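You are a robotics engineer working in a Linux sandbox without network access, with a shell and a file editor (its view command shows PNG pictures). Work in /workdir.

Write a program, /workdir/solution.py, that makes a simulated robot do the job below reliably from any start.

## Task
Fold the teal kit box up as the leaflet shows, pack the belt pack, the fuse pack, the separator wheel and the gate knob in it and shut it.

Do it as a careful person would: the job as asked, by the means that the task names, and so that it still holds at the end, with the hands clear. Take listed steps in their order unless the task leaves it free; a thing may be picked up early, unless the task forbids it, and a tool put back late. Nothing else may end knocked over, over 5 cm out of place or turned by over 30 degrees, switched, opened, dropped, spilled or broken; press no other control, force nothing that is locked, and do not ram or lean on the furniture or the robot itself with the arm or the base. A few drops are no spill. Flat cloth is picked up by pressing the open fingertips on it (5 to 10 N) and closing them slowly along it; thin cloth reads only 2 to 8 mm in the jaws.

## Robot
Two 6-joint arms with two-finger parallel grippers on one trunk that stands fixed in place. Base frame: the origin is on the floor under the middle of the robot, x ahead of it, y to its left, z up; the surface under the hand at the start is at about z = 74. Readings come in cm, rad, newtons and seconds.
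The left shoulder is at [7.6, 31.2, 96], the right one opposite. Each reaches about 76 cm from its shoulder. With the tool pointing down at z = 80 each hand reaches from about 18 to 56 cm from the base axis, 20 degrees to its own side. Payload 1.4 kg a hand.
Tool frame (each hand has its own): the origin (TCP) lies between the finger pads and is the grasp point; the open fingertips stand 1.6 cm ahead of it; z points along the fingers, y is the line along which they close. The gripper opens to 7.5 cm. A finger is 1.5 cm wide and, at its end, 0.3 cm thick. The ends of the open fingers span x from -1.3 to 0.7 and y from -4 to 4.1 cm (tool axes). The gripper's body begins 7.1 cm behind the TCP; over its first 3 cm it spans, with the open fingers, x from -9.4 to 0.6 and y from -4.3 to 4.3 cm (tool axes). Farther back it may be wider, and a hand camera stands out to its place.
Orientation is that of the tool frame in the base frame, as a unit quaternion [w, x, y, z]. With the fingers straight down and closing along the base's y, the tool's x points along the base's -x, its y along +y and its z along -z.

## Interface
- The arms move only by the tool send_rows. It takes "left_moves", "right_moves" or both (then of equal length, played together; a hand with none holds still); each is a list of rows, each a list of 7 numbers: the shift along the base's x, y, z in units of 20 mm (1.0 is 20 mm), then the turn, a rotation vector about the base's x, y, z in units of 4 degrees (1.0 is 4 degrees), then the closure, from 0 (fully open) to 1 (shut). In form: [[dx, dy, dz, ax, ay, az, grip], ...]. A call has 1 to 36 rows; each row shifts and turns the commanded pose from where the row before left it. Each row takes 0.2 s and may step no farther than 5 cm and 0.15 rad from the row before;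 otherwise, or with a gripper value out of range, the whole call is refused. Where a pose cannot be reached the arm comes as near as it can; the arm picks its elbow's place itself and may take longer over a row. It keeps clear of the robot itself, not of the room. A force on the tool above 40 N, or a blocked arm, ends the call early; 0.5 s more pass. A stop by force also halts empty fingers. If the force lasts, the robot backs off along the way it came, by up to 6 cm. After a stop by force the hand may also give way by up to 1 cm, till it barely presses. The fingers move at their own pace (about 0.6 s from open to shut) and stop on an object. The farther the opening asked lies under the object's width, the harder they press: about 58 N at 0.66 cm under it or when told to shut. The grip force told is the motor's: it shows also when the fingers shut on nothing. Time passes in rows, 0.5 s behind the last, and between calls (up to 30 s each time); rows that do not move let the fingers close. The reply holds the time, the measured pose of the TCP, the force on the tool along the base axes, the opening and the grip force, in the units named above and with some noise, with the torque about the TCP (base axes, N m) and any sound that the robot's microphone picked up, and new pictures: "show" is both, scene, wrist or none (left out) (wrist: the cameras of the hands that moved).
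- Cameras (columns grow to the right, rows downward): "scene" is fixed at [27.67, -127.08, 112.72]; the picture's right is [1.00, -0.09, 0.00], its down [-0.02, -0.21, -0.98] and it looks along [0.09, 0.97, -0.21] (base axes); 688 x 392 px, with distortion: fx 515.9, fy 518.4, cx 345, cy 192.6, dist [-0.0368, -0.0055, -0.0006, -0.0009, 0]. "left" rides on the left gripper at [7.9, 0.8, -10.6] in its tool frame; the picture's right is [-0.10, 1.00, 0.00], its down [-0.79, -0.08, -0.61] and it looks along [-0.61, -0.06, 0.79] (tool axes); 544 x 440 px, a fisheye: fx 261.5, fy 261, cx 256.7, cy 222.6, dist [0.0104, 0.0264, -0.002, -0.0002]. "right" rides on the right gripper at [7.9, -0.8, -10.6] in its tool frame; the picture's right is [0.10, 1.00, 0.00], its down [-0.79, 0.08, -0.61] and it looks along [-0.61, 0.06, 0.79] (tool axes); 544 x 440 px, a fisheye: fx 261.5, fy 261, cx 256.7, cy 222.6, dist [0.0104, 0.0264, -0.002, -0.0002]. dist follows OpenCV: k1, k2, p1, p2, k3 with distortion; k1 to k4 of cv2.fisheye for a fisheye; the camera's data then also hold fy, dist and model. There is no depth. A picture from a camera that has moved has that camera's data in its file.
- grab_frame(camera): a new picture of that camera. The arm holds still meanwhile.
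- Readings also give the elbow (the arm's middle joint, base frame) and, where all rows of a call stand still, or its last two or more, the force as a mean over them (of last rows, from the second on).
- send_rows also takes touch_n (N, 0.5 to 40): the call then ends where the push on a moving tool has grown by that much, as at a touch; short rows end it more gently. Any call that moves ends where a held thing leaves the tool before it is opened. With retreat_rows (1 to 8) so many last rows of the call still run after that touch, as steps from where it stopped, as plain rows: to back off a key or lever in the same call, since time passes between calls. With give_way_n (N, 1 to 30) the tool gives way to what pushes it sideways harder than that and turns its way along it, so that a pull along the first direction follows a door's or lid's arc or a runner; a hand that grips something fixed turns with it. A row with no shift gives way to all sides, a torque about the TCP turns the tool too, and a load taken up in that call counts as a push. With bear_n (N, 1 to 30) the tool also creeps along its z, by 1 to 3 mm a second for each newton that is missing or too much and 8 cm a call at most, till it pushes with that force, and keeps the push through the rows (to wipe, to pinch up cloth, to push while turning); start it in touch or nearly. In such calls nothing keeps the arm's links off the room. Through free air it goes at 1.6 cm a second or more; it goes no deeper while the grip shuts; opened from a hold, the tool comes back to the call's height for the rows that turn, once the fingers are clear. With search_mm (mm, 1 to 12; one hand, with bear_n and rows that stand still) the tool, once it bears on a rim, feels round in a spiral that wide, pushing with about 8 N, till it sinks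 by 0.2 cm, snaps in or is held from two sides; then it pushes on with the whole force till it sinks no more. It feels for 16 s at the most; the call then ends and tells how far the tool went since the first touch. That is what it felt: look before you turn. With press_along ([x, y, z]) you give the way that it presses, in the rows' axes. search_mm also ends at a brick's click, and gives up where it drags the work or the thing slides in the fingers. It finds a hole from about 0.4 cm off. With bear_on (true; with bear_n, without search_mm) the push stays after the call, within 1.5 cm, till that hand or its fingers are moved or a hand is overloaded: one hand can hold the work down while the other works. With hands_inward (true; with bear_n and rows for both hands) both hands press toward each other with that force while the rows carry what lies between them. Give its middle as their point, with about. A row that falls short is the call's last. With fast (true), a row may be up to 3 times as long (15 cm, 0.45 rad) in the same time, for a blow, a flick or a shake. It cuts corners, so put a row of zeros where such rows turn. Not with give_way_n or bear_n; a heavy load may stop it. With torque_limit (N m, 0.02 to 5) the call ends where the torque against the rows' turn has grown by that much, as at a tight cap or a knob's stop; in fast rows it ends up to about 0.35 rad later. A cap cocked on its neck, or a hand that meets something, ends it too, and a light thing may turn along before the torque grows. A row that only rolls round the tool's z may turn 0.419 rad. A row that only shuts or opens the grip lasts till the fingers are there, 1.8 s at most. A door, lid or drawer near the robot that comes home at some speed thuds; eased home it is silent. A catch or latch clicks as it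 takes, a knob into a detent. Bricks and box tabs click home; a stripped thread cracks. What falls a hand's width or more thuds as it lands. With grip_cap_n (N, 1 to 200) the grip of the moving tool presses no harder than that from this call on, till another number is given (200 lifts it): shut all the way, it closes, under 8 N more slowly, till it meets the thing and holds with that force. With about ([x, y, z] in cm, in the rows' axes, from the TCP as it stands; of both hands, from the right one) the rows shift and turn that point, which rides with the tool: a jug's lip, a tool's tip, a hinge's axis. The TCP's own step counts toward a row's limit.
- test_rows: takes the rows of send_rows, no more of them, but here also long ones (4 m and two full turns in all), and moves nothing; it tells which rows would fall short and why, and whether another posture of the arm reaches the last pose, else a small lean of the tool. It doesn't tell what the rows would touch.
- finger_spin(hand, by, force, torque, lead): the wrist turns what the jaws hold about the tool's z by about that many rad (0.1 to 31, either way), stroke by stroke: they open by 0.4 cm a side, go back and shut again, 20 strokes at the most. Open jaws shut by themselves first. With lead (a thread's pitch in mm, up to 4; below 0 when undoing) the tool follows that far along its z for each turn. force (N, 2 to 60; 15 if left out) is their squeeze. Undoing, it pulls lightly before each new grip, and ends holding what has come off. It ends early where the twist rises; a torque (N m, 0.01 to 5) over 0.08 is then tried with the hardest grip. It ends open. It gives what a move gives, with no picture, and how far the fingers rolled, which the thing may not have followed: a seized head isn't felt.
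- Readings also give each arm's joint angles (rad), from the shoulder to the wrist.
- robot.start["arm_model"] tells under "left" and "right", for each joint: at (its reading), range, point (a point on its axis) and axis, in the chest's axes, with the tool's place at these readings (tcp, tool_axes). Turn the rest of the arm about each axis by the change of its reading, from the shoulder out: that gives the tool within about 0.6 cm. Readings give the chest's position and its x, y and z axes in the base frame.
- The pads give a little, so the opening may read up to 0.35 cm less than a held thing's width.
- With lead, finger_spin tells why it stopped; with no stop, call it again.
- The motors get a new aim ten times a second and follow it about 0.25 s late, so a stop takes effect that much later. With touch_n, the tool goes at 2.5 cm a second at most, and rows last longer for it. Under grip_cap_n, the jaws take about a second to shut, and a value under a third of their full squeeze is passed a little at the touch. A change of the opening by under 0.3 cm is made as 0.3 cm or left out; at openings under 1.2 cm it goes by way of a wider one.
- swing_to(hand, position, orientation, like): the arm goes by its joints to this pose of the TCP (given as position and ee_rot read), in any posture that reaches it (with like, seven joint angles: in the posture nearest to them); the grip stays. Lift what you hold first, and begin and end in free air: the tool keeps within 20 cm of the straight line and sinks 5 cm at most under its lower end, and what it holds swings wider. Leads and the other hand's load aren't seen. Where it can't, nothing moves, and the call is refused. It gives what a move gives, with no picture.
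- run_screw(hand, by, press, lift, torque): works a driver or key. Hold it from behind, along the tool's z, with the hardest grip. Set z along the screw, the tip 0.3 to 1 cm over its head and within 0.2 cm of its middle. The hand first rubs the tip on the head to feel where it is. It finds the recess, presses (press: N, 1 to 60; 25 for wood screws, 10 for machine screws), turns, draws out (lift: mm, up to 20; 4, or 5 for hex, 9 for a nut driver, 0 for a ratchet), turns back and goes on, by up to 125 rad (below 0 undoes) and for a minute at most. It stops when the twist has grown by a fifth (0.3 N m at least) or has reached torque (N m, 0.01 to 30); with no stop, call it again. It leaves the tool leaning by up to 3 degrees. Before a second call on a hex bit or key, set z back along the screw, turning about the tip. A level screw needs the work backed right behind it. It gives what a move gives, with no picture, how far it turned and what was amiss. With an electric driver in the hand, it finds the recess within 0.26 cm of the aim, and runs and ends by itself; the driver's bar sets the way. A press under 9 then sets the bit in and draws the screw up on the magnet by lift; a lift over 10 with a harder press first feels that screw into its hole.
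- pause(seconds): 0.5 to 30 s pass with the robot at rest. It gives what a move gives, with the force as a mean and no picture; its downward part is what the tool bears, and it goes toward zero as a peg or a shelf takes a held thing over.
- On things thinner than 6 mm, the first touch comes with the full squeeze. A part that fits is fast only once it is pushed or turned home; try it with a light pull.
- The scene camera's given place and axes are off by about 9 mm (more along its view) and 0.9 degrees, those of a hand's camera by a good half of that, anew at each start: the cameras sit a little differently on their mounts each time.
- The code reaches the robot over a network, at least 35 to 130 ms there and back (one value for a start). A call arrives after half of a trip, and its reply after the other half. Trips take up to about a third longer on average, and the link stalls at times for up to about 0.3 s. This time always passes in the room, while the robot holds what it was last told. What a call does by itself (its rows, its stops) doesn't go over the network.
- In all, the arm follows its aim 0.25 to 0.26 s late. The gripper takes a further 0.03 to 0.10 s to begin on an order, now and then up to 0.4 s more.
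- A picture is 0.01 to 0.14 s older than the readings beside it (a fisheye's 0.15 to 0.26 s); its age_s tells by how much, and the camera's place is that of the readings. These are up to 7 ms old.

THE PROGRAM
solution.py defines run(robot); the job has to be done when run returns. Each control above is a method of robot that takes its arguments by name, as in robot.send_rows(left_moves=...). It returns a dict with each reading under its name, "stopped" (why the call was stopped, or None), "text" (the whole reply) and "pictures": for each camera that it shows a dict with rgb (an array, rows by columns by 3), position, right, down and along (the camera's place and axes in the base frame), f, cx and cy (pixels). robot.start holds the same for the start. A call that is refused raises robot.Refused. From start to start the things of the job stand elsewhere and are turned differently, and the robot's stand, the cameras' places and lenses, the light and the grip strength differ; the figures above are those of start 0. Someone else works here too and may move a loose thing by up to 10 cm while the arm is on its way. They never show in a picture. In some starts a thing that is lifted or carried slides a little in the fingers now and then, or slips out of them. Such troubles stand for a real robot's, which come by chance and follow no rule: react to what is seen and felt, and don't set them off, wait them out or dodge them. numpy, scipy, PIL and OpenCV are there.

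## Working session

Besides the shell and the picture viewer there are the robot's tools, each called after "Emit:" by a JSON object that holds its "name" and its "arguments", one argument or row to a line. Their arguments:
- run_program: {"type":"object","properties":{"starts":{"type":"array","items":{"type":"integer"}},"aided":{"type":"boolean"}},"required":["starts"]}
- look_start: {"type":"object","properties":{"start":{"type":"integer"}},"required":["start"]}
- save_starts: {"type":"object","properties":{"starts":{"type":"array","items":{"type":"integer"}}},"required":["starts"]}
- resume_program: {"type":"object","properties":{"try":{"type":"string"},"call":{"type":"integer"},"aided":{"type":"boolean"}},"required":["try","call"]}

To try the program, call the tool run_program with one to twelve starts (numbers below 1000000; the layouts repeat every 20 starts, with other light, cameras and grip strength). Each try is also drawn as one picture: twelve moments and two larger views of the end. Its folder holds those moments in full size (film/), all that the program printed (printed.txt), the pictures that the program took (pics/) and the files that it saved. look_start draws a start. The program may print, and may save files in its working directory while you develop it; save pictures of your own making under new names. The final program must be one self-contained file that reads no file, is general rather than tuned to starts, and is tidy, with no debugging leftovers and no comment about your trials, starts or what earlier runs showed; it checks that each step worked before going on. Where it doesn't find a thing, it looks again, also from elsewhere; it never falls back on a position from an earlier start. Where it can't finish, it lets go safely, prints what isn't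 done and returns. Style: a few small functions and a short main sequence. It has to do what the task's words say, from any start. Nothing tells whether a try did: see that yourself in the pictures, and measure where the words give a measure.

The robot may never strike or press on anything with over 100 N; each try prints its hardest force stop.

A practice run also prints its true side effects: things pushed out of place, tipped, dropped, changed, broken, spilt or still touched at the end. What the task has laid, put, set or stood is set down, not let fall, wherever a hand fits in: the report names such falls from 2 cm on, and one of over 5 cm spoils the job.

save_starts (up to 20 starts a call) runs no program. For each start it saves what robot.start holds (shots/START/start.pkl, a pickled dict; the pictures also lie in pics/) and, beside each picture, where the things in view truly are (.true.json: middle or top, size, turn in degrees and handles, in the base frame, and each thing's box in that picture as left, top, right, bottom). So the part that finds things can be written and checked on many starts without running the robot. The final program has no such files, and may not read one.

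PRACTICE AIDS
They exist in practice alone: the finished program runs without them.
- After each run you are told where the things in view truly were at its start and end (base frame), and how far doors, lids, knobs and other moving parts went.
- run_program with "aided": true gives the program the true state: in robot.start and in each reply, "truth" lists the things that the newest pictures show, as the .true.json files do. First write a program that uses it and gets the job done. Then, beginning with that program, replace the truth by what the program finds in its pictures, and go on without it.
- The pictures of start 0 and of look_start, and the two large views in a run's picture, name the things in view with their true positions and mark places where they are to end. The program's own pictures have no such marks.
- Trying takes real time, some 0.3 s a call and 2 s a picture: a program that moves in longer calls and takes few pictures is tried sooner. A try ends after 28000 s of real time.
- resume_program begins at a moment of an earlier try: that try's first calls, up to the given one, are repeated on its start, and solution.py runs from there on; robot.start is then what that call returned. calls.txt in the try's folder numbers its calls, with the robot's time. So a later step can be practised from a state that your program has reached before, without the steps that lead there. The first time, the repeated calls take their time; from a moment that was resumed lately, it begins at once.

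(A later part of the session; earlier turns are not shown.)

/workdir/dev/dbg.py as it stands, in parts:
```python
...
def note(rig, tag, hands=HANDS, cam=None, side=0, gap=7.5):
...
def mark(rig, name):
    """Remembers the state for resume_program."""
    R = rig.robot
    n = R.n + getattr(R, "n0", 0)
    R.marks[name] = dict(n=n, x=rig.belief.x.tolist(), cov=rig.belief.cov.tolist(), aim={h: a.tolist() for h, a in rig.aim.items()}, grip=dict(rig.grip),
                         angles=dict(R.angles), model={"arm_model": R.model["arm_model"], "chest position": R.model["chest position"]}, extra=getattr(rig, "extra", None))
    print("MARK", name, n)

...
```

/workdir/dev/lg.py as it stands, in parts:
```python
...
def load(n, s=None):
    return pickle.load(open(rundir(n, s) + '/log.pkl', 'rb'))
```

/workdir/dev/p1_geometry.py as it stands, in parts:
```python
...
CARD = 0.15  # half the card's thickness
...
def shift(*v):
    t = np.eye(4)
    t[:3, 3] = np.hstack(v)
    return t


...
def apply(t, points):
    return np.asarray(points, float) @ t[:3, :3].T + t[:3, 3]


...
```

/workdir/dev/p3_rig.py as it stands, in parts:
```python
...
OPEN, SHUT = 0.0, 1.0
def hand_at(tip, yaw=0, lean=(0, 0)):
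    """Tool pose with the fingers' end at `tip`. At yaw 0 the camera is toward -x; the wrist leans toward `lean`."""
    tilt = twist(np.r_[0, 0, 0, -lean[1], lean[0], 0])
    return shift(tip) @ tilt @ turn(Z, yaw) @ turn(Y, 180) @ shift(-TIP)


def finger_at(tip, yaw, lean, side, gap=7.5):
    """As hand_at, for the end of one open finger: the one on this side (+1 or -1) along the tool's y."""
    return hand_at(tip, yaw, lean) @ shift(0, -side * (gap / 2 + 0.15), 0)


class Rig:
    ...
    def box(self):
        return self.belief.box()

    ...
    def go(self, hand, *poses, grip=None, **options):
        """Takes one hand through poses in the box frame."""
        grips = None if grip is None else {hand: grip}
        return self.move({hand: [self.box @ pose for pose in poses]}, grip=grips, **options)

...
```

```bash
cd /workdir; cat dev/p2_belief.py; cat dev/p3_rig.py
```

```text
# ---------------------------------------------------------------- what is known of arms and box

ARM_PART = {hand: slice(22 * i, 22 * i + 22) for i, hand in enumerate(HANDS)}
BOX_PART, CREASE_PART, PLAY_PART = slice(44, 47), slice(47, 47 + len(CREASES)), slice(-6, None)
PLAY = np.r_[0.08, 0.08, 0.08, 0.2, 0.2, 0.2]  # what a single picture's pose is off by, beyond the arm's errors
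WIDE_SEARCH = (40, 30, 20, 14, 9, 6, 4, 3)
SEEN_TIPS = np.array([[0.55, -3.85, 1.35], [0.55, 3.85, 1.35]])  # in the tool frame


class View:
    """A hand camera's picture with the arm's readings."""

    def __init__(self, hand, picture, readings):
        self.hand, self.picture = hand, picture
        self.q = read_joints(readings, hand)
        self.tool = read_pose(readings, hand)
        self.camera = frame(picture["position"], [picture[axis] for axis in ("right", "down", "along")])
        self.teal = tealness(picture["rgb"])
        self.value = cv2.GaussianBlur(picture["rgb"].max(-1).astype(np.float32), (0, 0), 0.6)


def read_joints(readings, hand):
    return np.degrees(readings[hand + "_joint angles"])[JOINTS]


def read_pose(readings, hand):
    return frame(readings[hand + "_position"], Rotation.from_quat(np.roll(readings[hand + "_ee_rot"], -1)).as_matrix().T)


class Belief:
    """A Kalman filter over both arms' errors, the box's place and its crease angles, fed with edges in pictures."""

    def __init__(self, start):
        self.arms = {hand: Arm(start, hand) for hand in HANDS}
        spread = np.r_[ARM_ERRORS, ARM_ERRORS, 3, 3, 5, np.full(len(CREASES), 0.1), PLAY]
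        self.x, self.cov = np.zeros(len(spread)), np.diag(spread ** 2)

    def box(self, x=None):
        bx, by, yaw = (self.x if x is None else x)[BOX_PART]
        return shift(bx, by, TABLE + CARD) @ turn(Z, yaw)

    def angles(self, x=None):
        return dict(zip(CREASES, (self.x if x is None else x)[CREASE_PART]))

    def error(self, hand, q, x=None):
        return self.arms[hand].error(q, (self.x if x is None else x)[ARM_PART[hand]])

    def camera(self, view, x=None):
        x = self.x if x is None else x
        return self.error(view.hand, view.q, x) @ view.camera @ twist(x[ARM_PART[view.hand]][16:]) @ twist(x[PLAY_PART])

    def loosen(self, cm, deg):
        """The box may have moved by about so much."""
        self.cov[BOX_PART, BOX_PART] += np.diag([cm, cm, deg]) ** 2

    def expect(self, crease, angle, spread):
        self.reset(CREASE_PART.start + CREASES.index(crease), angle, spread)

    def reset(self, i, mean, spread):
        self.x[i], self.cov[i], self.cov[:, i] = mean, 0, 0
        self.cov[i, i] = spread ** 2

    def jacobian(self, function, x, indices):
        value = function(x)
        jacobian = np.zeros(value.shape + x.shape)
        for i in indices:
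            nudged = x.copy()
            nudged[i] += 1e-3
            jacobian[..., i] = (function(nudged) - value) * 1e3
        return value, jacobian

    def solve(self, x, jacobian, residual, weight):
        """One Gauss-Newton step from x: the new mean and covariance."""
        prior = inv(self.cov)
        cov = inv(prior + jacobian.T @ (jacobian * weight[:, None]))
        return x + cov @ (jacobian.T @ (weight * residual) + prior @ (self.x - x)), cov

    def see_fingertips(self, views):
        """Fixes where the camera sits on its hand."""
        view, part = views[0], ARM_PART[views[0].hand]
        tips = fingertip_pixels([v.picture["rgb"] for v in views]).ravel()
        mount = np.mean([inv(v.tool) @ v.camera for v in views], 0)
        x = self.x
        for _ in range(3):
            pixels, jacobian = self.jacobian(
                lambda s: project(view.picture, apply(inv(mount @ twist(s[part][16:])), SEEN_TIPS)).ravel(),
                x, range(part.start + 16, part.stop))
            x, cov = self.solve(x, jacobian, tips - pixels, np.full(4, 0.4 ** -2))
        self.x, self.cov = x, cov

    def outline(self, view, x):
        """The points of the box's outline that the camera should see: their places in the blank and panel numbers."""
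        poses = panel_poses(self.angles(x))
        stack = np.array(list(poses.values()))[EDGE_PANEL]
        eye = (inv(self.box(x)) @ self.camera(view, x))[:3, 3]
        points = np.einsum("nij,nj->ni", stack[:, :3, :3], EDGE_POINTS) + stack[:, :3, 3]
        normals, faces = np.einsum("nij,nj->ni", stack[:, :3, :3], EDGE_NORMALS), stack[:, :3, 2]
        outward = np.cross(np.cross(faces, normals), points - eye)
        outward = unit(outward * np.sign((outward * normals).sum(1))[:, None])
        face = np.sign((outward * faces).sum(1))[:, None] * CARD
        free = np.isinf(first_hit(poses, eye, points + 0.4 * outward))
        free &= np.isinf(first_hit(poses, eye, points + 0.15 * outward))
        return (EDGE_POINTS + face * Z)[free], EDGE_PANEL[free], (points + face * faces)[free], outward[free]

    def fit(self, view, widths):
        """Fits the box's outline to a picture, searching so many pixels far in turn. Changes nothing."""
        for i, spread in enumerate(PLAY):
            self.reset(i - 6, 0, spread)
        x, everything = self.x.copy(), np.arange(len(self.x))
        for width in widths:
            flat, panel, points, outward = self.outline(view, x)
            to_camera = inv(self.camera(view, x)) @ self.box(x)
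            pixels = project(view.picture, apply(to_camera, points))
            normals = unit(project(view.picture, apply(to_camera, points + 0.05 * outward)) - pixels)
            offset, found, expected = find_edges(view, pixels, normals, width)
            flat, panel, normals = np.c_[flat, np.ones(len(flat))][found], panel[found], normals[found]
            targets = (pixels[found] * normals).sum(1) + offset[found]

            def places(s):
                return inv(self.camera(view, s)) @ self.box(s) @ np.array(list(panel_poses(self.angles(s)).values()))

            poses, changes = self.jacobian(places, x, np.r_[everything[ARM_PART[view.hand]], everything[44:]])

            def across(p):
                return (project(view.picture, np.einsum("nij,nj->ni", p[panel, :3], flat)) * normals).sum(1)

            now = across(poses)
            jacobian = np.array([(across(poses + 1e-3 * changes[..., i]) - now) * 1e3 for i in everything]).T
            start, scale = x, max(0.7, width / 5)
            for _ in range(4):
                residual = targets - now - jacobian @ (x - start)
                x, cov = self.solve(x, jacobian, residual, 0.5 / (scale ** 2 + residual ** 2))
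        return x, cov, int((np.abs(residual) < 1.2).sum()), int(expected.sum())

    def see(self, view, widths=(20, 14, 9, 6, 4, 3)):
        x, cov, matched, expected = self.fit(view, widths)
        if matched > 25:
            self.x, self.cov = x, cov
        return matched, expected


def find_edges(view, pixels, normals, width):
    """Along each normal: the offset of the teal card's edge, whether one was found and whether one was due."""
    steps = np.arange(-width - 3, width + 3.1, 0.5)
    line = pixels[:, None] + normals[:, None] * steps[:, None]
    teal, value = sample(view.teal, line), sample(view.value, line)
    drop = teal[:, 4:-8] - teal[:, 8:-4]
    steps, rows = steps[6:-6], np.arange(len(line))
    score = drop * ((teal[:, :-12] > 0.05) & (teal[:, 12:] < -0.03) & (value[:, 12:] > 70))
    best = (score * np.exp(-(steps / width) ** 2)).argmax(1).clip(1, len(steps) - 2)
    a, b, c = (drop[rows, best + i] for i in (-1, 0, 1))
    offset = steps[best] + 0.5 * np.clip(0.5 * (a - c) / np.minimum(a - 2 * b + c, -1e-6), -1, 1)
    return offset, score[rows, best] > 0.05, value.min(1) > 70


def blank_guesses(belief, view):
    """The places at which the flat blank, either way round, best covers the teal that a view shows on the bench."""
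    gx, gy = np.meshgrid(np.arange(0, 90.0), np.arange(-60, 60.0), indexing="ij")
    grid = np.stack([gx, gy, np.full_like(gx, TABLE)], -1)
    teal = sample(view.teal, project(view.picture, apply(inv(belief.camera(view)), grid)))
    evidence = np.float32(teal > 0.06) - np.float32(teal < -0.06)
    guesses = []
    for yaw in range(-90, 270, 3):
        stencil = np.zeros((73, 73), np.float32)
        for *_, outline in PANELS.values():
            corners = apply(turn(Z, yaw), np.c_[outline, np.zeros(len(outline))])[:, 1::-1] + 36
            cv2.fillPoly(stencil, [np.int32(corners.round())], 1)
        score = cv2.filter2D(evidence, -1, stencil, borderType=cv2.BORDER_CONSTANT)
        guesses.append((score.max(), gx.flat[score.argmax()], gy.flat[score.argmax()], yaw))
    return [max(guesses[:60])[1:], max(guesses[60:])[1:]]


def find_blank(belief, view):
    """Finds the flat blank in a view, knowing nothing of its place. Tells whether it did."""
    fits = []
    for guess in blank_guesses(belief, view):
        for i, mean, spread in zip(range(BOX_PART.start, BOX_PART.stop), guess, (10, 10, 15)):
            belief.reset(i, mean, spread)
        fits.append(belief.fit(view, WIDE_SEARCH))
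    x, cov, matched, expected = max(fits, key=lambda f: f[2])
    if matched > max(120, 0.75 * expected):
        belief.x, belief.cov = x, cov
        return True
    return False


# ---------------------------------------------------------------- moving and looking

TIP = np.array([0.3, 0, 1.6])  # the end of the shut fingers, in the tool frame
OPEN, SHUT = 0.0, 1.0


def hand_at(tip, yaw=0, lean=(0, 0)):
    """Tool pose with the fingers' end at `tip`. At yaw 0 the camera is toward -x; the wrist leans toward `lean`."""
    tilt = twist(np.r_[0, 0, 0, -lean[1], lean[0], 0])
    return shift(tip) @ tilt @ turn(Z, yaw) @ turn(Y, 180) @ shift(-TIP)


def finger_at(tip, yaw, lean, side, gap=7.5):
    """As hand_at, for the end of one open finger: the one on this side (+1 or -1) along the tool's y."""
    return hand_at(tip, yaw, lean) @ shift(0, -side * (gap / 2 + 0.15), 0)


class Rig:
    """The robot, moved in true coordinates."""

    def __init__(self, robot):
        self.robot, self.now = robot, robot.start
        self.belief = Belief(robot.start)
        self.aim = {hand: read_pose(self.now, hand) for hand in HANDS}
        self.grip = {hand: float(np.clip(1 - self.now[hand + "_grip_width"] / 7.5, 0, 1)) for hand in HANDS}

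    @property
    def box(self):
        return self.belief.box()

    def pose(self, hand):
        """Where the tool truly is."""
        return self.belief.error(hand, read_joints(self.now, hand)) @ read_pose(self.now, hand)

    def aimed(self, hand):
        """Where the tool is truly told to be."""
        return self.belief.error(hand, read_joints(self.now, hand)) @ self.aim[hand]

    def tip(self, hand):
        """Where the fingers' end is, in the box frame."""
        return apply(inv(self.box) @ self.pose(hand), TIP)

    def as_read(self, hand, poses):
        """The read poses that make the true ones."""
        q, aims = read_joints(self.now, hand), []
        for pose in poses:
            for _ in range(2):
                aim = inv(self.belief.error(hand, q)) @ pose
                q, miss = self.belief.arms[hand].solve(aim, q)
            if miss > 0.1 or q[2] < 32:
                raise Failed(f"a place is out of the {hand} arm's reach")
            aims.append(inv(self.belief.error(hand, q)) @ pose)
        return aims

    def move(self, paths, speed=10, grip=None, **options):
        """Takes hands through lists of true poses in step, at `speed` cm/s. Tells whether they got through."""
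        paths = {hand: [self.aimed(hand)] + list(path) for hand, path in paths.items()}
        steps = {hand: [between(a @ shift(TIP), b @ shift(TIP)) for a, b in zip(path, path[1:])] for hand, path in paths.items()}
        cm, deg = 0.2 * speed, min(0.6 * speed + 2, 7.5)
        counts = np.ceil(np.max([[max(np.linalg.norm(s[:3]) / cm, np.linalg.norm(s[3:]) / deg, 0.1) for s in way]
                                 for way in steps.values()], 0)).astype(int)
        grips = {hand: np.broadcast_to((grip or {}).get(hand, self.grip[hand]), len(counts)).repeat(counts) for hand in paths}
        aims = {hand: self.as_read(hand, [moved(a @ shift(TIP), step * (i + 1) / n) @ shift(-TIP)
                                          for a, step, n in zip(path, steps[hand], counts) for i in range(n)])
                for hand, path in paths.items()}
        for first in range(0, counts.sum(), 36):
            part = slice(first, first + 36)
            if not self.send({hand: (aims[hand][part], grips[hand][part]) for hand in paths}, **options):
                return False
        return True

    def send(self, aims, **options):
        rows = {hand + "_moves": [[*(between(a, b) / [2, 2, 2, 4, 4, 4]).tolist(), float(grip)]
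                                  for a, b, grip in zip([self.aim[hand]] + way, way, grips)]
                for hand, (way, grips) in aims.items()}
        self.now = self.robot.send_rows(**rows, **options)
        through = not self.now["stopped"] and "row " not in self.now["text"]
        for hand, (way, grips) in aims.items():
            self.aim[hand], self.grip[hand] = way[-1] if through else read_pose(self.now, hand), grips[-1]
        return through

    def go(self, hand, *poses, grip=None, **options):
        """Takes one hand through poses in the box frame."""
        grips = None if grip is None else {hand: grip}
        return self.move({hand: [self.box @ pose for pose in poses]}, grip=grips, **options)

    def view(self, hand):
        return View(hand, self.robot.grab_frame(camera=hand)["pictures"][hand], self.now)

    def look(self, hand, widths=(30, 20, 14, 9, 6, 4, 3)):
        return self.belief.see(self.view(hand), widths)

    def press(self, hand, pose, force):
        """Presses down at a pose that just touches, with about so many newtons. Tells how far below it the aim lies."""
        depth = 0.3 + force / 40
        for _ in range(4):
            self.go(hand, shift(0, 0, -depth) @ pose, speed=4)
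            lacking = force - self.now[hand + "_force"][2]
            if abs(lacking) < 0.2 * force + 1:
                break
            depth += np.clip(lacking / 22, -0.5, 0.5)
        return depth

    def settle(self):
        self.now = self.robot.pause(seconds=0.5)


def survey(rig):
    """Finds the blank, and calibrates both arms on it."""
    belief, views = rig.belief, {hand: [] for hand in HANDS}
    stations = [((36, 22, 94), -20, (0, 0)), ((40, 14, 90), -80, (0, 15)), ((42, 12, 88), 10, (-15, 20)),
                ((34, 14, 88), -45, (10, 20))]
    for (x, y, z), yaw, (ahead, out) in stations:
        rig.move({hand: [hand_at((x, s * y - 3, z), s * yaw, (ahead, s * out))] for hand, s in zip(HANDS, (1, -1))},
                 speed=15)
        rig.settle()
        for hand in HANDS:
            views[hand].append(rig.view(hand))
    for hand in HANDS:
        belief.see_fingertips(views[hand])
    every = views["right"] + views["left"]
    first = next((view for view in every if find_blank(belief, view)), None)
    if first is None:
        raise Failed("the flat box was not found")
    for view in every:
        if view is not first:
            belief.see(view, WIDE_SEARCH)
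```

```bash
cd /workdir; cat dev/p4_fold.py; cat dev/dbg.py; cat dev/e12.py; cat dev/mk.py; cat dev/lib.py; cat dev/lg.py
```

```text
# ---------------------------------------------------------------- folding

def hold(rig, hand, u, v, force=15):
    """Holds the card down with the shut fingers, the wrist leaning away from the other hand."""
    out = 1 if hand == "left" else -1
    pose = hand_at((u, v, CARD), -20 * out, (-5, 30 * out))
    rig.go(hand, shift(0, 0, 8) @ pose, shift(0, 0, 1) @ pose, grip=SHUT)
    rig.press(hand, pose, force)


def rise(rig, hand, height=9):
    pose = inv(rig.box) @ rig.aimed(hand)
    rig.go(hand, shift(0, 0, max(0, height - apply(pose, TIP)[2])) @ pose)


class Flap:
    """A panel that lies flat, with the place on its crease and the hand's bearing at which it is worked on."""

    def __init__(self, crease, hand, spot, out, length, yaw, lean):
        self.crease, self.hand, self.length, self.yaw = crease, hand, length, yaw
        self.spot, self.out, self.lean = np.r_[spot, 0], np.r_[out, 0], np.array(lean)

    def at(self, x, z, lean=0):
        """The hand x outside the crease and z above it, leaning outward by `lean`."""
        return hand_at(self.spot + x * self.out + z * Z, self.yaw, self.lean + lean * self.out[:2])

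    def behind(self, angle, radius, lean=0):
        """The shut fingers against the panel's outer face when it stands at `angle`."""
        c, s = np.cos(np.radians(angle)), np.sin(np.radians(angle))
        return self.at(radius * c + 0.4 * s, radius * s - 0.3 * c, lean)


def break_crease(rig, flap):
    """Pinches a flat panel between its edge and the card beyond its crease, and tips it up till it stays ajar."""
    hand, gap = flap.hand, min(7.5, flap.length + 2)
    middle = flap.length + 0.8 - gap / 2
    rig.go(hand, flap.at(middle, 8, 4), flap.at(middle, 1.5, 4), grip=1 - gap / 7.5)
    rig.look(hand)
    rig.go(hand, flap.at(middle, -0.3, 4), flap.at(middle - 1, -0.3, 4), speed=5)
    pose = flap.at(middle - 1, 0, 4)
    depth = rig.press(hand, pose, 18)
    rig.go(hand, shift(0, 0, -depth) @ pose, grip=SHUT, grip_cap_n=15)
    pivot = flap.spot + flap.out * (flap.length - rig.now[hand + "_grip_width"] - 0.3)
    print("   pinch", flap.crease, depth, rig.now[hand + "_grip_width"], rig.now[hand + "_force"])
    rolls = [turn(np.cross(flap.out, Z), roll, pivot) @ pose for roll in range(2, 31, 2)]
    rig.go(hand, *[shift(0, 0, 0.02 * i - depth) @ roll for i, roll in enumerate(rolls)], speed=1)
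    rig.robot.grab_frame(camera=hand); print("   rolled", rig.now[hand + "_grip_width"], rig.now[hand + "_force"], rig.robot.angles[flap.crease])
    rig.go(hand, shift(0, 0, 0.7) @ rolls[-1], grip=OPEN, grip_cap_n=200)
    rig.go(hand, flap.at(middle, 7))
    rig.belief.expect(flap.crease, 7, 5)
    rig.belief.loosen(0.5, 1.5)
    rig.look(hand)


def bend_over(rig, flap, angle, lean=0, seconds=3):
    """Pushes a panel that stands ajar up and over to `angle`, and lets it spring back."""
    hand, length = flap.hand, flap.length
    radius = length - 1.5
    rig.go(hand, flap.at(length + 1.3, 6, lean), flap.at(length + 1.3, 0.5, lean), grip=SHUT)
    arc = [flap.behind(a, radius, lean) for a in np.linspace(70, angle + 12, 6)]
    rig.go(hand, flap.at(length + 1.3, -0.3, lean), flap.at(length - 1.5, 0, lean), flap.at(length - 3, 2, lean), *arc, speed=4)
    rig.now = rig.robot.pause(seconds=seconds)
    note(rig, "bent", [hand], cam=hand)
    rig.go(hand, *arc[-2::-1], flap.at(3, radius + 1, lean), flap.at(3, 8, lean), speed=6)
    rig.belief.expect(flap.crease, 0.6 * (angle - 13), 15)
    rig.belief.loosen(0.5, 1.5)
    rig.look(hand)


def drag(rig, x, y, yaw):
    """Slides the flat blank along the bench under both hands."""
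    spots = {"left": hand_at((0, 19, CARD), -20, (0, 15)), "right": hand_at((0, -4, CARD), 20, (0, -15))}
    rig.move({hand: [rig.box @ shift(0, 0, z) @ spots[hand] for z in (8, 1)] for hand in HANDS}, grip=dict.fromkeys(HANDS, SHUT))
    depth = {hand: rig.press(hand, spots[hand], 8) for hand in HANDS}
    start, goal = rig.belief.x[BOX_PART].copy(), np.array([x, y, yaw])
    before = {hand: rig.tip(hand) for hand in HANDS}
    boxes = [shift(*p[:2], TABLE + CARD) @ turn(Z, p[2]) for p in np.linspace(start, goal, 5)[1:]]
    rig.move({hand: [box @ shift(0, 0, -depth[hand]) @ spots[hand] for box in boxes] for hand in HANDS}, speed=5)
    rig.belief.x[BOX_PART] = goal
    note(rig, "dragged")
    rig.move({hand: [shift(0, 0, z) @ rig.aimed(hand) for z in (2, 10)] for hand in HANDS})
    rig.belief.loosen(2, 5)
    for hand in HANDS:
        rig.look(hand, WIDE_SEARCH)


# ---- development helpers
import pickle, time
np.set_printoptions(precision=2, suppress=True, linewidth=170)
TRUE_NAMES = {"front wall": "front", "wall top": "rim", "inner wall": "inner", "back wall": "back", "lid": "lid", "lid flap": "flap",
              "left side": "near side", "right side": "far side", "left lid wing": "near wing", "right lid wing": "far wing",
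              "left front ear": "near front ear", "right front ear": "far front ear", "left back ear": "near back ear", "right back ear": "far back ear"}

def true_angles(truth):
    return {TRUE_NAMES[t["name"][13:]]: t["now"] for t in truth or [] if t["name"][13:] in TRUE_NAMES and "now" in t}

def true_box(truth):
    for t in truth or []:
        if t["name"] == "teal kit box":
            return t["centre"], t["yaw"], t.get("tilt")

def overlay(belief, view, x=None, scale=1):
    im = cv2.resize(view.picture["rgb"][..., ::-1], None, fx=scale, fy=scale, interpolation=cv2.INTER_CUBIC)
    x = belief.x if x is None else x
    poses = panel_poses(belief.angles(x)); stack = np.array(list(poses.values()))[EDGE_PANEL]
    pts = np.einsum("nij,nj->ni", stack[:, :3, :3], EDGE_POINTS) + stack[:, :3, 3]
    C = inv(belief.camera(view, x)) @ belief.box(x)
    vis = first_hit(poses, inv(C)[:3, 3], pts) > 0.99
    for p, cut in zip(project(view.picture, apply(C, pts[vis])), EDGE_CUT[vis]):
        cv2.circle(im, tuple(np.int32((p + .5) * scale - .5)), 1, (0, 0, 255) if cut else (255, 0, 255), -1)
    return im

class Logged:
    """Records every call for offline study."""
    def __init__(self, robot):
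        self._r, self.start, self.Refused = robot, robot.start, robot.Refused
        self.log = [("start", {}, robot.start)]
        self.angles, self.boxtrue, self.n = true_angles(robot.start.get("truth")), true_box(robot.start.get("truth")), 0
        self.marks = {}; self.n0 = 0
    def __getattr__(self, name):
        def call(**kw):
            r = getattr(self._r, name)(**kw)
            self.n += 1
            self.log.append((name, kw, r))
            if r.get("pictures"):
                self.fresh = true_angles(r.get("truth")); self.angles.update(self.fresh); self.boxtrue = true_box(r.get("truth")) or self.boxtrue
            odd = [x for x in r.get("text", "").split("\n") if x and not x.startswith(("left_", "right_", "time_s", "chest", "left joints", "right joints", "taken", "stops so far"))]
            if odd or r.get("stopped"): print("   !", self.n + self.n0, [x[:150].replace("out of reach, approached as far as the arm can", "") for x in odd] or r.get("stopped"))
            return r
        return call

def note(rig, tag, hands=HANDS, cam=None, side=0, gap=7.5):
    R = rig.robot
    s = "%3d %-10s" % (R.n + getattr(R, "n0", 0), tag)
    for h in hands:
        P = TIP + [0, side * (gap / 2 + .15), 0]
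        aim, tip = apply(inv(rig.box) @ rig.aimed(h), P), apply(inv(rig.box) @ rig.pose(h), P)
        s += " %s %s off %s F %s" % (h[0], tip, tip - aim, np.round(rig.box[:3, :3].T @ rig.now[h + "_force"]))
    if cam:
        for c in cam.split(): R.grab_frame(camera=c)
        s += " | " + " ".join("%s=%.0f" % ("".join(w[:2] for w in k.split()), v) for k, v in R.angles.items() if abs(v) > 0.5) + " " + str(R.boxtrue)
    print(s)

def short(k): return "".join(w[:2] for w in k.split())

def compare(rig, tag):
    R = rig.robot; B = rig.belief; sd = dict(zip(CREASES, np.sqrt(np.diag(B.cov))[CREASE_PART])); A = B.angles()
    print("%3d %-10s t %.0f box %s true %s |" % (R.n + R.n0, tag, rig.now["time_s"], B.x[BOX_PART], R.boxtrue),
          " ".join("%s %.0f/%.0f~%.0f" % (short(k), R.angles.get(k, 0), A[k], sd[k]) for k in CREASES if abs(R.angles.get(k, 0)) > 1 or abs(A[k]) > 1))

def mark(rig, name):
    """Remembers the state for resume_program."""
    R = rig.robot
    n = R.n + getattr(R, "n0", 0)
    R.marks[name] = dict(n=n, x=rig.belief.x.tolist(), cov=rig.belief.cov.tolist(), aim={h: a.tolist() for h, a in rig.aim.items()}, grip=dict(rig.grip),
                         angles=dict(R.angles), model={"arm_model": R.model["arm_model"], "chest position": R.model["chest position"]}, extra=getattr(rig, "extra", None))
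    print("MARK", name, n)

def run(robot):
    R = Logged(robot)
    R.model = robot.start
    if STATE:
        R.model = STATE["model"]; R.start = dict(robot.start, **R.model); R.n0 = STATE["n"]; R.angles = dict(STATE["angles"])
    rig = Rig(R)
    if STATE:
        rig.belief.x, rig.belief.cov = np.array(STATE["x"]), np.array(STATE["cov"])
        rig.aim, rig.grip, rig.extra = {h: np.array(a) for h, a in STATE["aim"].items()}, STATE["grip"], STATE["extra"]
    try:
        main(rig)
    finally:
        pickle.dump(R.log, open("log.pkl", "wb")); pickle.dump(R.marks, open("marks.pkl", "wb"))
def main(rig):
    survey(rig); compare(rig, "survey"); mark(rig, "survey")
    drag(rig, 38.5, -8, 0); compare(rig, "drag"); mark(rig, "drag")
    for name, s in (("far side", 1), ("near side", -1)):
        flap = Flap(name, "right", (9.65 * s, -4), (s, 0), 5.5, 90, (0, -15))
        rig.go("left", hand_at((0, 20, 10), -20, (0, 25)))
        break_crease(rig, flap); compare(rig, "broken")
        hold(rig, "left", -2 * s, 6)
        bend_over(rig, flap, 135); compare(rig, "bent"); 
        rise(rig, "left"); mark(rig, name)
#!/usr/bin/env python3
"""mk.py experiment.py [run mark]"""
import sys, glob, pickle, os, re
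os.chdir('/workdir/dev')
from lg import rundir
src=''.join(open(f).read() for f in sorted(glob.glob('p[0-8]_*.py')))+open('dbg.py').read()+'\n\n'+open(sys.argv[1]).read()
state=None
if len(sys.argv)>2:
    a=sys.argv[2].split(':'); d=rundir(a[0], int(a[1]) if len(a)>1 else None)
    state=pickle.load(open(d+'/marks.pkl','rb'))[sys.argv[3]]; print('resume',os.path.basename(d),state['n'])
src+='\nSTATE = '+repr(state).replace('np.float64','float')+'\n'
compile(src,'solution.py','exec')
open('/workdir/solution.py','w').write(src)
import glob, os
os.chdir('/workdir/dev')
exec(''.join(open(f).read() for f in sorted(glob.glob('p[0-8]_*.py')))+open('dbg.py').read())
from lg import *
from mont import mont
def start(s): return pickle.load(open(f'/workdir/shots/{s}/start.pkl','rb'))
def truth(s):
    import json
    d={}
    for c in ['scene','left','right']:
        for t in json.load(open(f'/workdir/shots/{s}/pics/000_{c}.true.json'))['things']:
            d[t['name']]=t
    return d
def camera_of(pic): return frame(pic["position"], [pic[a] for a in ("right", "down", "along")])
S2=start(2); ARMS={h:Arm(S2,h) for h in HANDS}
def margin(h,pose):
    a=ARMS[h]; best=-99
    az=np.degrees(np.arctan2(pose[1,3]-a.points[0][1],pose[0,3]-6))*a.axes[0][2]
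    yaw=np.degrees(np.arctan2(-pose[1,0],-pose[0,0]))
    q0=np.array([az,40,60,60,90,np.clip((az*a.axes[0][2]-yaw)*-a.axes[5][2],-110,110)])
    q,m=a.solve(pose,q0)
    if m>.05: return -m,q
    return np.abs(q[:,None]-a.limits).min(),q
def belief_at(n,name,s=None):
    M=pickle.load(open(rundir(n,s)+'/marks.pkl','rb'))[name]
    B=Belief(M['model']); B.x=np.array(M['x']); B.cov=np.array(M['cov']); return B
def views_of(L):
    out=[]
    for i,(name,kw,r) in enumerate(L):
        if 'left_position' in r: now=r
        for h in HANDS:
            if h in r.get('pictures',{}) and name!='start':
                v=View(h,r['pictures'][h],now); v.i=i; v.truth=r.get('truth'); v.now=now; out.append(v)
    return out
import pickle, glob, sys
def rundir(n, s=None):
    g = sorted(glob.glob('/workdir/runs/%03d_*' % int(n)))
    return g[0] if s is None else [x for x in g if ('start%d_' % s) in x + '_'][0]
def load(n, s=None):
    return pickle.load(open(rundir(n, s) + '/log.pkl', 'rb'))
```

View /workdir/start0/pics/000_scene.png

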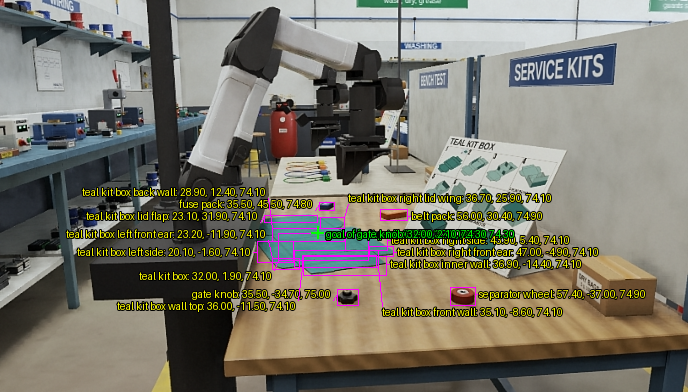

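```bash
cd /workdir; ls runs; ls runs/018_start7 runs/018_start7/pics | head -60; cat runs/018_start7/printed.txt; python3 - <<'E'
import json
d=json.load(open('/workdir/shots/7/pics/000_scene.true.json'))
for t in d['things']: print(t)
E
```

```text
002_start2
003_start2
003_start6
004_start2
005_start2
006_start2
007_start2
008_start2
009_start2
010_start2
011_start2
012_start2
013_start2
014_start2
015_start2
016_start2
017_start2
018_start7
runs/018_start7:
calls.txt
film
film.png
log.pkl
marks.pkl
pics
printed.txt
solution.py

runs/018_start7/pics:
000_left.json
000_left.png
000_right.json
000_right.png
000_scene.json
000_scene.png
003_left.json
003_left.png
004_right.json
004_right.png
008_left.json
008_left.png
009_right.json
009_right.png
013_left.json
013_left.png
014_right.json
014_right.png
017_left.json
017_left.png
018_right.json
018_right.png
029_left.json
029_left.png
030_right.json
030_right.png
034_right.json
034_right.png
041_right.json
041_right.png
045_right.json
045_right.png
053_right.json
053_right.png
056_right.json
056_right.png
061_right.json
061_right.png
067_right.json
067_right.png
070_right.json
070_right.png
078_right.json
078_right.png
080_right.json
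080_right.png
 16 survey     t 14 box [33.44 -2.52 13.11] true ([33.8, -2.8, 74.1], 13.0, 0) | 
MARK survey 16
 23 dragged    l [-1.47 19.4   0.45] off [-1.49  0.36  0.39] F [-6.  3.  7.] r [-0.59 -3.57  0.61] off [-0.6   0.42  0.37] F [-5. -1.  5.]
 26 drag       t 29 box [38.23 -6.78  4.66] true ([37.7, -7.1, 74.2], 5.0, 0) | 
MARK drag 26
   pinch far side 1.1318181818181818 6.3 [4.0, 0.4, 13.9]
   rolled 4.0 [-6.9, -3.4, 10.8] 6.0
 38 broken     t 50 box [35.8  -7.73  4.54] true ([37.7, -7.1, 74.1], 5.0, 0) | fasi 6/3~1
 43 bent       r [ 6.41 -4.21  2.21] off [-0.1  -0.21 -0.22] F [ 5.  0. -2.] | fasi=5 ([37.7, -7.3, 74.1], 5.0, 0)
 46 bent       t 68 box [37.33 -7.6   4.35] true ([37.7, -7.3, 74.1], 5.0, 0) | fasi 5/56~10
MARK far side 47
   ! 52 ['stopped in row 1 (right hand): the force on the tool passed its limit at 50 N (the readings are from after the stop); the commanded pose is now the me']
   ! 53 ['stopped in row 2 (right hand): the force on the tool passed its limit at 49 N (the readings are from after the stop); the commanded pose is now the me']
   pinch near side 0.75 6.5 [-5.5, -1.5, 20.0]
   ! 54 ['stopped in row 8 (right hand): the force on the tool passed its limit at 44 N (the readings are from after the stop); the commanded pose is now the me']
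   rolled 5.89 [-5.1, -2.1, 19.0] 1.6
 58 broken     t 85 box [39.16 -6.92  5.51] true ([38.7, -7.1, 74.2], 6.0, 0) | nesi 1/-1~1 fasi 5/5~1
   ! 61 ["right hand : row 4 (row 4: the arm would meet the robot's body; short by 1.2 cm and 0.0 rad)"]
   ! 62 ['stopped in row 7 (right hand): the force on the tool passed its limit at 40 N (the readings are from after the stop); the commanded pose is now the me']
 63 bent       r [-16.67  -4.11   0.  ] off [-0.   -0.01  0.  ] F [-0. -0.  3.] | nesi=1 fasi=5 ([38.7, -7.2, 74.1], 6.0, 0)
 66 bent       t 100 box [38.71 -7.44  7.13] true ([39.0, -7.2, 74.1], 7.0, 0) | nesi 1/73~15 fasi 5/5~1
MARK near side 67
{'name': 'teal kit box', 'centre': [33.8, -2.8, 74.1], 'size': [19.3, 16.3, 0.3], 'yaw': 13.0, 'tilt': 0, 'foot_top_z': [74.0, 74.3], 'box': [235, 207, 364, 257]}
{'name': 'belt pack', 'centre': [61.7, 39.8, 74.9], 'size': [7.5, 4.5, 1.8], 'yaw': -46.0, 'tilt': 0, 'foot_top_z': [74.0, 75.8], 'box': [352, 153, 383, 165]}
{'name': 'teal kit box inside', 'top': [33.7, -2.6, 74.3], 'size': [16.6, 12.6], 'yaw': 13.0}
{'name': 'fuse pack', 'centre': [41.7, 32.3, 74.8], 'size': [5.5, 3.5, 1.7], 'yaw': -117.0, 'tilt': 0, 'foot_top_z': [74.0, 75.7], 'box': [292, 165, 311, 178]}
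{'name': 'separator wheel', 'centre': [29.7, -37.4, 74.9], 'size': [4.4, 4.4, 1.8], 'yaw': 55.0, 'tilt': 0, 'foot_top_z': [74.0, 75.8], 'box': [303, 314, 338, 345]}
{'name': 'gate knob', 'centre': [45.6, -39.8, 75.0], 'size': [4.0, 4.0, 2.0], 'yaw': 88.0, 'tilt': 0, 'foot_top_z': [74.0, 76.0], 'box': [429, 309, 459, 333]}
{'name': 'teal kit box back wall', 'centre': [31.3, 7.9, 74.1], 'moves': 'turns', 'axis': [0.97, 0.22, 0.0], 'pivot': [31.9, 5.2, 74.1], 'now': -0.0, 'shut_open': [90.0, 0.0], 'box': [227, 199, 324, 224]}
{'name': 'teal kit box lid', 'centre': [29.0, 18.0, 74.1], 'moves': 'turns', 'axis': [0.97, 0.22, 0.0], 'pivot': [30.7, 10.5, 74.1], 'now': 0.0, 'shut_open': [90.0, 0.0], 'box': [208, 182, 310, 215]}
{'name': 'teal kit box front wall', 'centre': [36.2, -13.4, 74.1], 'moves': 'turns', 'axis': [-0.97, -0.22, 0.0], 'pivot': [35.6, -10.7, 74.1], 'now': -0.0, 'shut_open': [90.0, 0.0], 'box': [265, 233, 381, 271]}
{'name': 'teal kit box wall top', 'centre': [36.9, -16.4, 74.1], 'moves': 'turns', 'axis': [-0.97, -0.22, 0.0], 'pivot': [36.8, -16.1, 74.1], 'now': -0.0, 'shut_open': [90.0, 0.0], 'box': [280, 244, 381, 272]}
{'name': 'teal kit box left front ear', 'centre': [24.1, -16.0, 74.1], 'handles': [[25.7, -18.0, 74.1]], 'moves': 'turns', 'axis': [-0.97, -0.22, 0.0], 'pivot': [23.4, -13.2, 74.1], 'now': -0.0, 'shut_open': [90.0, 0.0], 'box': [234, 255, 277, 278]}
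{'name': 'teal kit box right lid wing', 'centre': [39.9, 20.9, 74.1], 'handles': [[41.4, 22.6, 74.1]], 'moves': 'turns', 'axis': [0.22, -0.97, 0.0], 'pivot': [37.9, 20.1, 74.1], 'now': 0.0, 'shut_open': [90.0, 0.0], 'box': [286, 181, 319, 199]}
{'name': 'teal kit box inner wall', 'centre': [37.6, -19.4, 74.1], 'handles': [[38.0, -21.3, 74.1]], 'moves': 'turns', 'axis': [-0.97, -0.22, 0.0], 'pivot': [37.0, -16.8, 74.1], 'now': -0.0, 'shut_open': [90.0, 0.0], 'box': [282, 246, 397, 286]}
{'name': 'teal kit box right back ear', 'centre': [43.4, 10.5, 74.1], 'handles': [[42.5, 12.6, 74.1]], 'moves': 'turns', 'axis': [0.97, 0.22, 0.0], 'pivot': [44.2, 7.6, 74.1], 'now': 0.0, 'shut_open': [90.0, 0.0], 'box': [314, 196, 346, 207]}
{'name': 'teal kit box left lid wing', 'centre': [17.9, 15.8, 74.1], 'handles': [[15.8, 16.7, 74.1]], 'moves': 'turns', 'axis': [-0.22, 0.97, 0.0], 'pivot': [20.0, 15.9, 74.1], 'now': 0.0, 'shut_open': [90.0, 0.0], 'box': [200, 194, 227, 216]}
{'name': 'teal kit box left side', 'centre': [21.7, -5.6, 74.1], 'moves': 'turns', 'axis': [-0.22, 0.97, 0.0], 'pivot': [24.4, -4.9, 74.1], 'now': 0.0, 'shut_open': [90.0, 0.0], 'box': [207, 225, 265, 264]}
```

```bash
cd /workdir/dev; cat > e13.py <<'E'
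def still(rig, hand, rows=3, **options):
    rig.now = rig.robot.send_rows(**{hand + "_moves": [[0] * 6 + [float(rig.grip[hand])]] * rows}, **options)

def main(rig):
    print(rig.now["text"][:10])
    H = hand_at((0, 3, CARD), -20, (-5, 35))
    rig.go("left", shift(0, 0, 8) @ H, shift(0, 0, 0.3) @ H, grip=SHUT)
    note(rig, "over", ["left"])
    still(rig, "left", 8, bear_n=22, bear_on=True, press_along=[0, 0, -1]); print(rig.now["text"])
    note(rig, "held", ["left"])
    at = lambda u, z: finger_at((u, -2, z), 90, (5, -20), -1)
    print(apply(at(16, 0), [[0, 3.9, 1.6], [0, -3.9, 1.6]]))
    rig.go("right", at(16.5, 8), at(16.5, 1), grip=OPEN)
    note(rig, "above", ["right"], side=-1)
    rig.go("right", at(16.5, -0.6), speed=3)
    note(rig, "down", ["right"], side=-1)
    rig.go("right", at(13.5, -0.6), speed=3)
    note(rig, "in", side=-1, cam="right")
    mark(rig, "in")
    push = (-rig.box[:3, 0]).tolist()
    still(rig, "right", 8, bear_n=10, press_along=push); print(rig.now["text"])
    note(rig, "bear", side=-1, cam="right")
    for i in range(4):
        rig.now = rig.robot.send_rows(right_moves=[[0, 0, 0.12, 0, 0, 0, 0]] * 5, bear_n=10, press_along=push)
        note(rig, "lift", side=-1, cam="right")
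    print(rig.now["text"])
E
./mk.py e13.py 18 drag
```

```text
resume 018_start7 26
```

Emit:
{"name": "resume_program", "arguments": {
  "try": "018_start7",
  "call": 26,
  "aided": true
}}

```text
start 7: the program ran to its end; ended at 44 s after 16 calls; force stops 0; side effects: kit box is still touched; picture: runs/019_start7/film.png
truly, at the start (base frame, cm): teal kit box middle [33.8, -2.8, 74.1], turned 13.0 degrees; belt pack middle [61.7, 39.8, 74.9], turned -46.0 degrees; teal kit box inside top [33.7, -2.6, 74.3], turned 13.0 degrees; fuse pack middle [41.7, 32.3, 74.8], turned -117.0 degrees; separator wheel middle [29.7, -37.4, 74.9], turned 55.0 degrees; gate knob middle [45.6, -39.8, 75.0], turned 88.0 degrees; teal kit box back wall middle [31.3, 7.9, 74.1], turned to -0.0 degrees (shut 90.0, open 0.0); teal kit box lid middle [29.0, 18.0, 74.1], turned to 0.0 degrees (shut 90.0, open 0.0); teal kit box front wall middle [36.2, -13.4, 74.1], turned to -0.0 degrees (shut 90.0, open 0.0); teal kit box wall top middle [36.9, -16.4, 74.1], turned to -0.0 degrees (shut 90.0, open 0.0); teal kit box left front ear middle [24.1, -16.0, 74.1], turned to -0.0 degrees (shut 90.0, open 0.0); teal kit box right lid wing middle [39.9, 20.9, 74.1], turned to 0.0 degrees (shut 90.0, open 0.0); teal kit box inner wall middle [37.6, -19.4, 74.1], turned to -0.0 degrees (shut 90.0, open 0.0); teal kit box right back ear middle [43.4, 10.5, 74.1], turned to 0.0 degrees (shut 90.0, open 0.0); teal kit box left lid wing middle [17.9, 15.8, 74.1], turned to 0.0 degrees (shut 90.0, open 0.0); teal kit box left side middle [21.7, -5.6, 74.1], turned to 0.0 degrees (shut 90.0, open 0.0)
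truly, at the end (base frame, cm): teal kit box middle [38.1, -8.9, 74.1], turned 5.0 degrees; belt pack middle [61.7, 39.8, 74.9], turned -46.0 degrees; teal kit box inside top [38.1, -8.7, 74.3], turned 5.0 degrees; fuse pack middle [41.7, 32.3, 74.8], turned -117.0 degrees; separator wheel middle [29.7, -37.4, 74.9], turned 55.0 degrees; gate knob middle [45.6, -39.8, 75.0], turned 88.0 degrees; teal kit box back wall middle [37.2, 2.0, 74.2], turned to 0.2 degrees (shut 90.0, open 0.0); teal kit box right side middle [50.5, -7.9, 74.2], turned to 0.2 degrees (shut 90.0, open 0.0); teal kit box left side middle [25.7, -9.9, 74.2], turned to 0.2 degrees (shut 90.0, open 0.0); teal kit box right back ear middle [49.6, 2.9, 74.2], turned to 0.2 degrees (shut 90.0, open 0.0); teal kit box left back ear middle [24.9, 0.8, 74.2], turned to 0.2 degrees (shut 90.0, open 0.0); teal kit box right front ear middle [51.3, -18.6, 74.2], turned to 0.0 degrees (shut 90.0, open 0.0); teal kit box front wall middle [39.0, -19.8, 74.2], turned to 0.2 degrees (shut 90.0, open 0.0); teal kit box lid middle [36.4, 12.4, 74.2], turned to -0.3 degrees (shut 90.0, open 0.0); teal kit box wall top middle [39.2, -22.8, 74.2], turned to 0.0 degrees (shut 90.0, open 0.0); teal kit box left front ear middle [26.6, -20.6, 74.2], turned to 0.2 degrees (shut 90.0, open 0.0)
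truly, parts that move: teal kit box back wall turns from 90 (shut) to 0 (open) degrees: -0 at the start, -0 to 0.2 on the way, 0.2 at the end; teal kit box lid turns from 90 (shut) to 0 (open) degrees: 0 at the start, -0.3 to 0 on the way, -0.3 at the end; teal kit box front wall turns from 90 (shut) to 0 (open) degrees: -0 at the start, -0 to 0.2 on the way, 0.2 at the end; teal kit box wall top turns from 90 (shut) to 0 (open) degrees: -0 at the start, -0 to -0 on the way, 0 at the end; teal kit box left front ear turns from 90 (shut) to 0 (open) degrees: -0 at the start, -0 to 0.2 on the way, 0.2 at the end; teal kit box right lid wing turns from 90 (shut) to 0 (open) degrees: 0 at the start, 0 to 0.2 on the way, 0.2 at the end; teal kit box inner wall turns from 90 (shut) to 0 (open) degrees: -0 at the start, -0 to -0 on the way, 0 at the end; teal kit box right back ear turns from 90 (shut) to 0 (open) degrees: 0 at the start, 0 to 0.2 on the way, 0.2 at the end
he arm would meet the robot's body; short by 0.0 cm and 0.0 rad)
right joints allow a turn about the tool's z of: [2.793, 0.0]
chest position: [-0.01, 0.02, 96.01]
chest axes: [[1.0, 0.0, 0.0003], [0.0, 1.0, -0.0002], [-0.0003, 0.0002, 1.0]]
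stops so far: 1
 33 bear       l [-1.31 -1.29  2.11] off [ 0.17 -1.23 -0.31] F [-1. 10. 22.] r [11.29 -5.41  7.93] off [-0.   -0.    0.02] F [-2. -2.  0.] |  ([38.1, -8.8, 74.1], 5.0, 0)
   ! 35 ["right hand : row 1 (row 1: the arm would meet the robot's body; short by 0.1 cm and 0.0 rad)"]
 35 lift       l [-1.31 -1.3   2.11] off [ 0.17 -1.24 -0.31] F [-1.  9. 22.] r [10.93 -5.46  7.68] off [-0.37 -0.05 -0.23] F [ 7.  2. -1.] |  ([38.1, -8.8, 74.1], 5.0, 0)
   ! 37 ["right hand : row 1 (row 1: the arm would meet the robot's body; short by 0.2 cm and 0.0 rad)"]
 37 lift       l [-1.31 -1.31  2.11] off [ 0.17 -1.25 -0.31] F [-1.  9. 22.] r [10.92 -5.45  7.69] off [-0.38 -0.04 -0.22] F [8. 1. 0.] |  ([38.1, -8.8, 74.1], 5.0, 0)
   ! 39 ["right hand : row 1 (row 1: the arm would meet the robot's body; short by 0.2 cm and 0.0 rad)"]
 39 lift       l [-1.32 -1.32  2.09] off [ 0.15 -1.26 -0.32] F [-2.  8. 22.] r [10.92 -5.45  7.69] off [-0.38 -0.04 -0.22] F [ 7.  1. -1.] |  ([38.1, -8.8, 74.1], 5.0, 0)
   ! 41 ["right hand : row 1 (row 1: the arm would meet the robot's body; short by 0.2 cm and 0.0 rad)"]
 41 lift       l [-1.32 -1.36  2.08] off [ 0.16 -1.3  -0.33] F [-1. 10. 24.] r [10.91 -5.43  7.69] off [-0.4  -0.03 -0.22] F [ 7.  2. -1.] |  ([38.1, -8.9, 74.1], 5.0, 0)
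time_s: 43.6
left_position: [37.55, -4.41, 75.48]
left_ee_rot: [0.093, 0.142, 0.924, -0.342]
left_force: [-2.2, 9.9, 24.4]
left_still pressing with: 22
left_ft_torque: [0.04, 0.0, -0.01]
left_grip_width: 0.0
left_finger_force: 40.1
left_joint angles: [0.614, 0.82, 0.0, 1.815, -0.026, 1.052, 0.456]
left_elbow: [23.41, 17.7, 114.01]
right_position: [45.91, -9.79, 84.21]
right_ee_rot: [0.058, -0.495, 0.855, 0.144]
right_force: [7.2, 2.4, -0.7]
right_ft_torque: [-0.01, 0.05, -0.03]
right_grip_width: 7.49
right_finger_force: 0.0
right_joint angles: [0.414, 0.831, 0.0, 1.192, 1.031, 1.271, -0.623]
right_elbow: [25.7, -21.31, 113.79]
right hand out of reach, approached as far as the arm can: row 1 (row 1: the arm would meet the robot's body; short by 0.2 cm and 0.0 rad)
right joints allow a turn about the tool's z of: [2.793, -1.047]
chest position: [-0.01, 0.02, 96.01]
chest axes: [[1.0, 0.0, 0.0003], [0.0, 1.0, -0.0003], [-0.0003, 0.0003, 1.0]]
stops so far: 1
```

```bash
cd /workdir; cut -c1-260 runs/019_start7/printed.txt | head -40
```

```text
taken
 27 over       l [-0.05  3.38  0.38] off [-0.06  0.38 -0.07] F [ 0. -0.  2.]
time_s: 35.1
left_position: [37.53, -4.22, 75.51]
left_ee_rot: [0.093, 0.141, 0.926, -0.336]
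left_force: [-1.8, 9.0, 21.6]
left_mean force: [-2.16, 7.4, 16.72]
left_still pressing with: 22
left_ft_torque: [0.05, 0.04, -0.04]
left_grip_width: 0.0
left_finger_force: 39.9
left_joint angles: [0.614, 0.813, 0.0, 1.817, -0.014, 1.065, 0.452]
left_elbow: [23.31, 17.8, 114.1]
right_position: [39.01, -12.15, 85.38]
right_ee_rot: [0.014, -0.167, 0.978, 0.127]
right_force: [-0.4, -0.6, -1.7]
right_mean force: [0.28, 0.31, -1.93]
right_ft_torque: [0.06, 0.03, -0.01]
right_grip_width: 0.0
right_finger_force: 45.7
right_joint angles: [0.382, 0.567, 0.0, 1.613, 0.878, 1.328, 0.056]
right_elbow: [20.98, -23.9, 118.31]
left joints allow a turn about the tool's z of: [2.618, -1.571]
chest position: [-0.0, 0.02, 96.01]
chest axes: [[1.0, 0.0, 0.0003], [0.0, 1.0, -0.0002], [-0.0003, 0.0002, 1.0]]
 28 held       l [ 0.1   1.65 -0.21] off [ 0.16 -1.33 -0.63] F [-1.  9. 22.]
[[ 8.23 -1.84  0.77]
 [16.   -1.72  0.1 ]]
   ! 29 ['stopped in row 8 (left hand): the arm was blocked (hand on something outside); the commanded pose is now the measured one']
 29 above      r [10.81 -5.59  8.09] off [0. 0. 0.] F [ 7.  2. -0.]
   ! 30 ['right hand : row 2 (row 2: the arm would meet the other arm; short by 0.6 cm and 0.035 rad)']
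 30 down       r [11.18 -5.41  7.88] off [0. 0. 0.] F [-5. -2. -2.]
   ! 31 ['right hand : row 1 (row 1: the arm would meet the other arm; short by 0.5 cm and 0.035 rad)']
 31 in         l [-1.31 -1.27  2.1 ] off [ 0.17 -1.21 -0.31] F [-1. 10. 22.] r [11.3  -5.41  7.91] off [0. 0. 0.] F [-7. -3. -1.] |  ([38.1, -8.8, 74.1], 5.0, 0)
MARK in 32
   ! 33 ["right hand : row 1 (row 1: the arm would meet the robot's body; short by 0.0 cm and 0.0 rad)"]
time_s: 39.9
left_position: [37.55, -4.34, 75.51]
left_ee_rot: [0.093, 0.142, 0.925, -0.341]
left_force: [-1.6, 9.7, 22.0]
```

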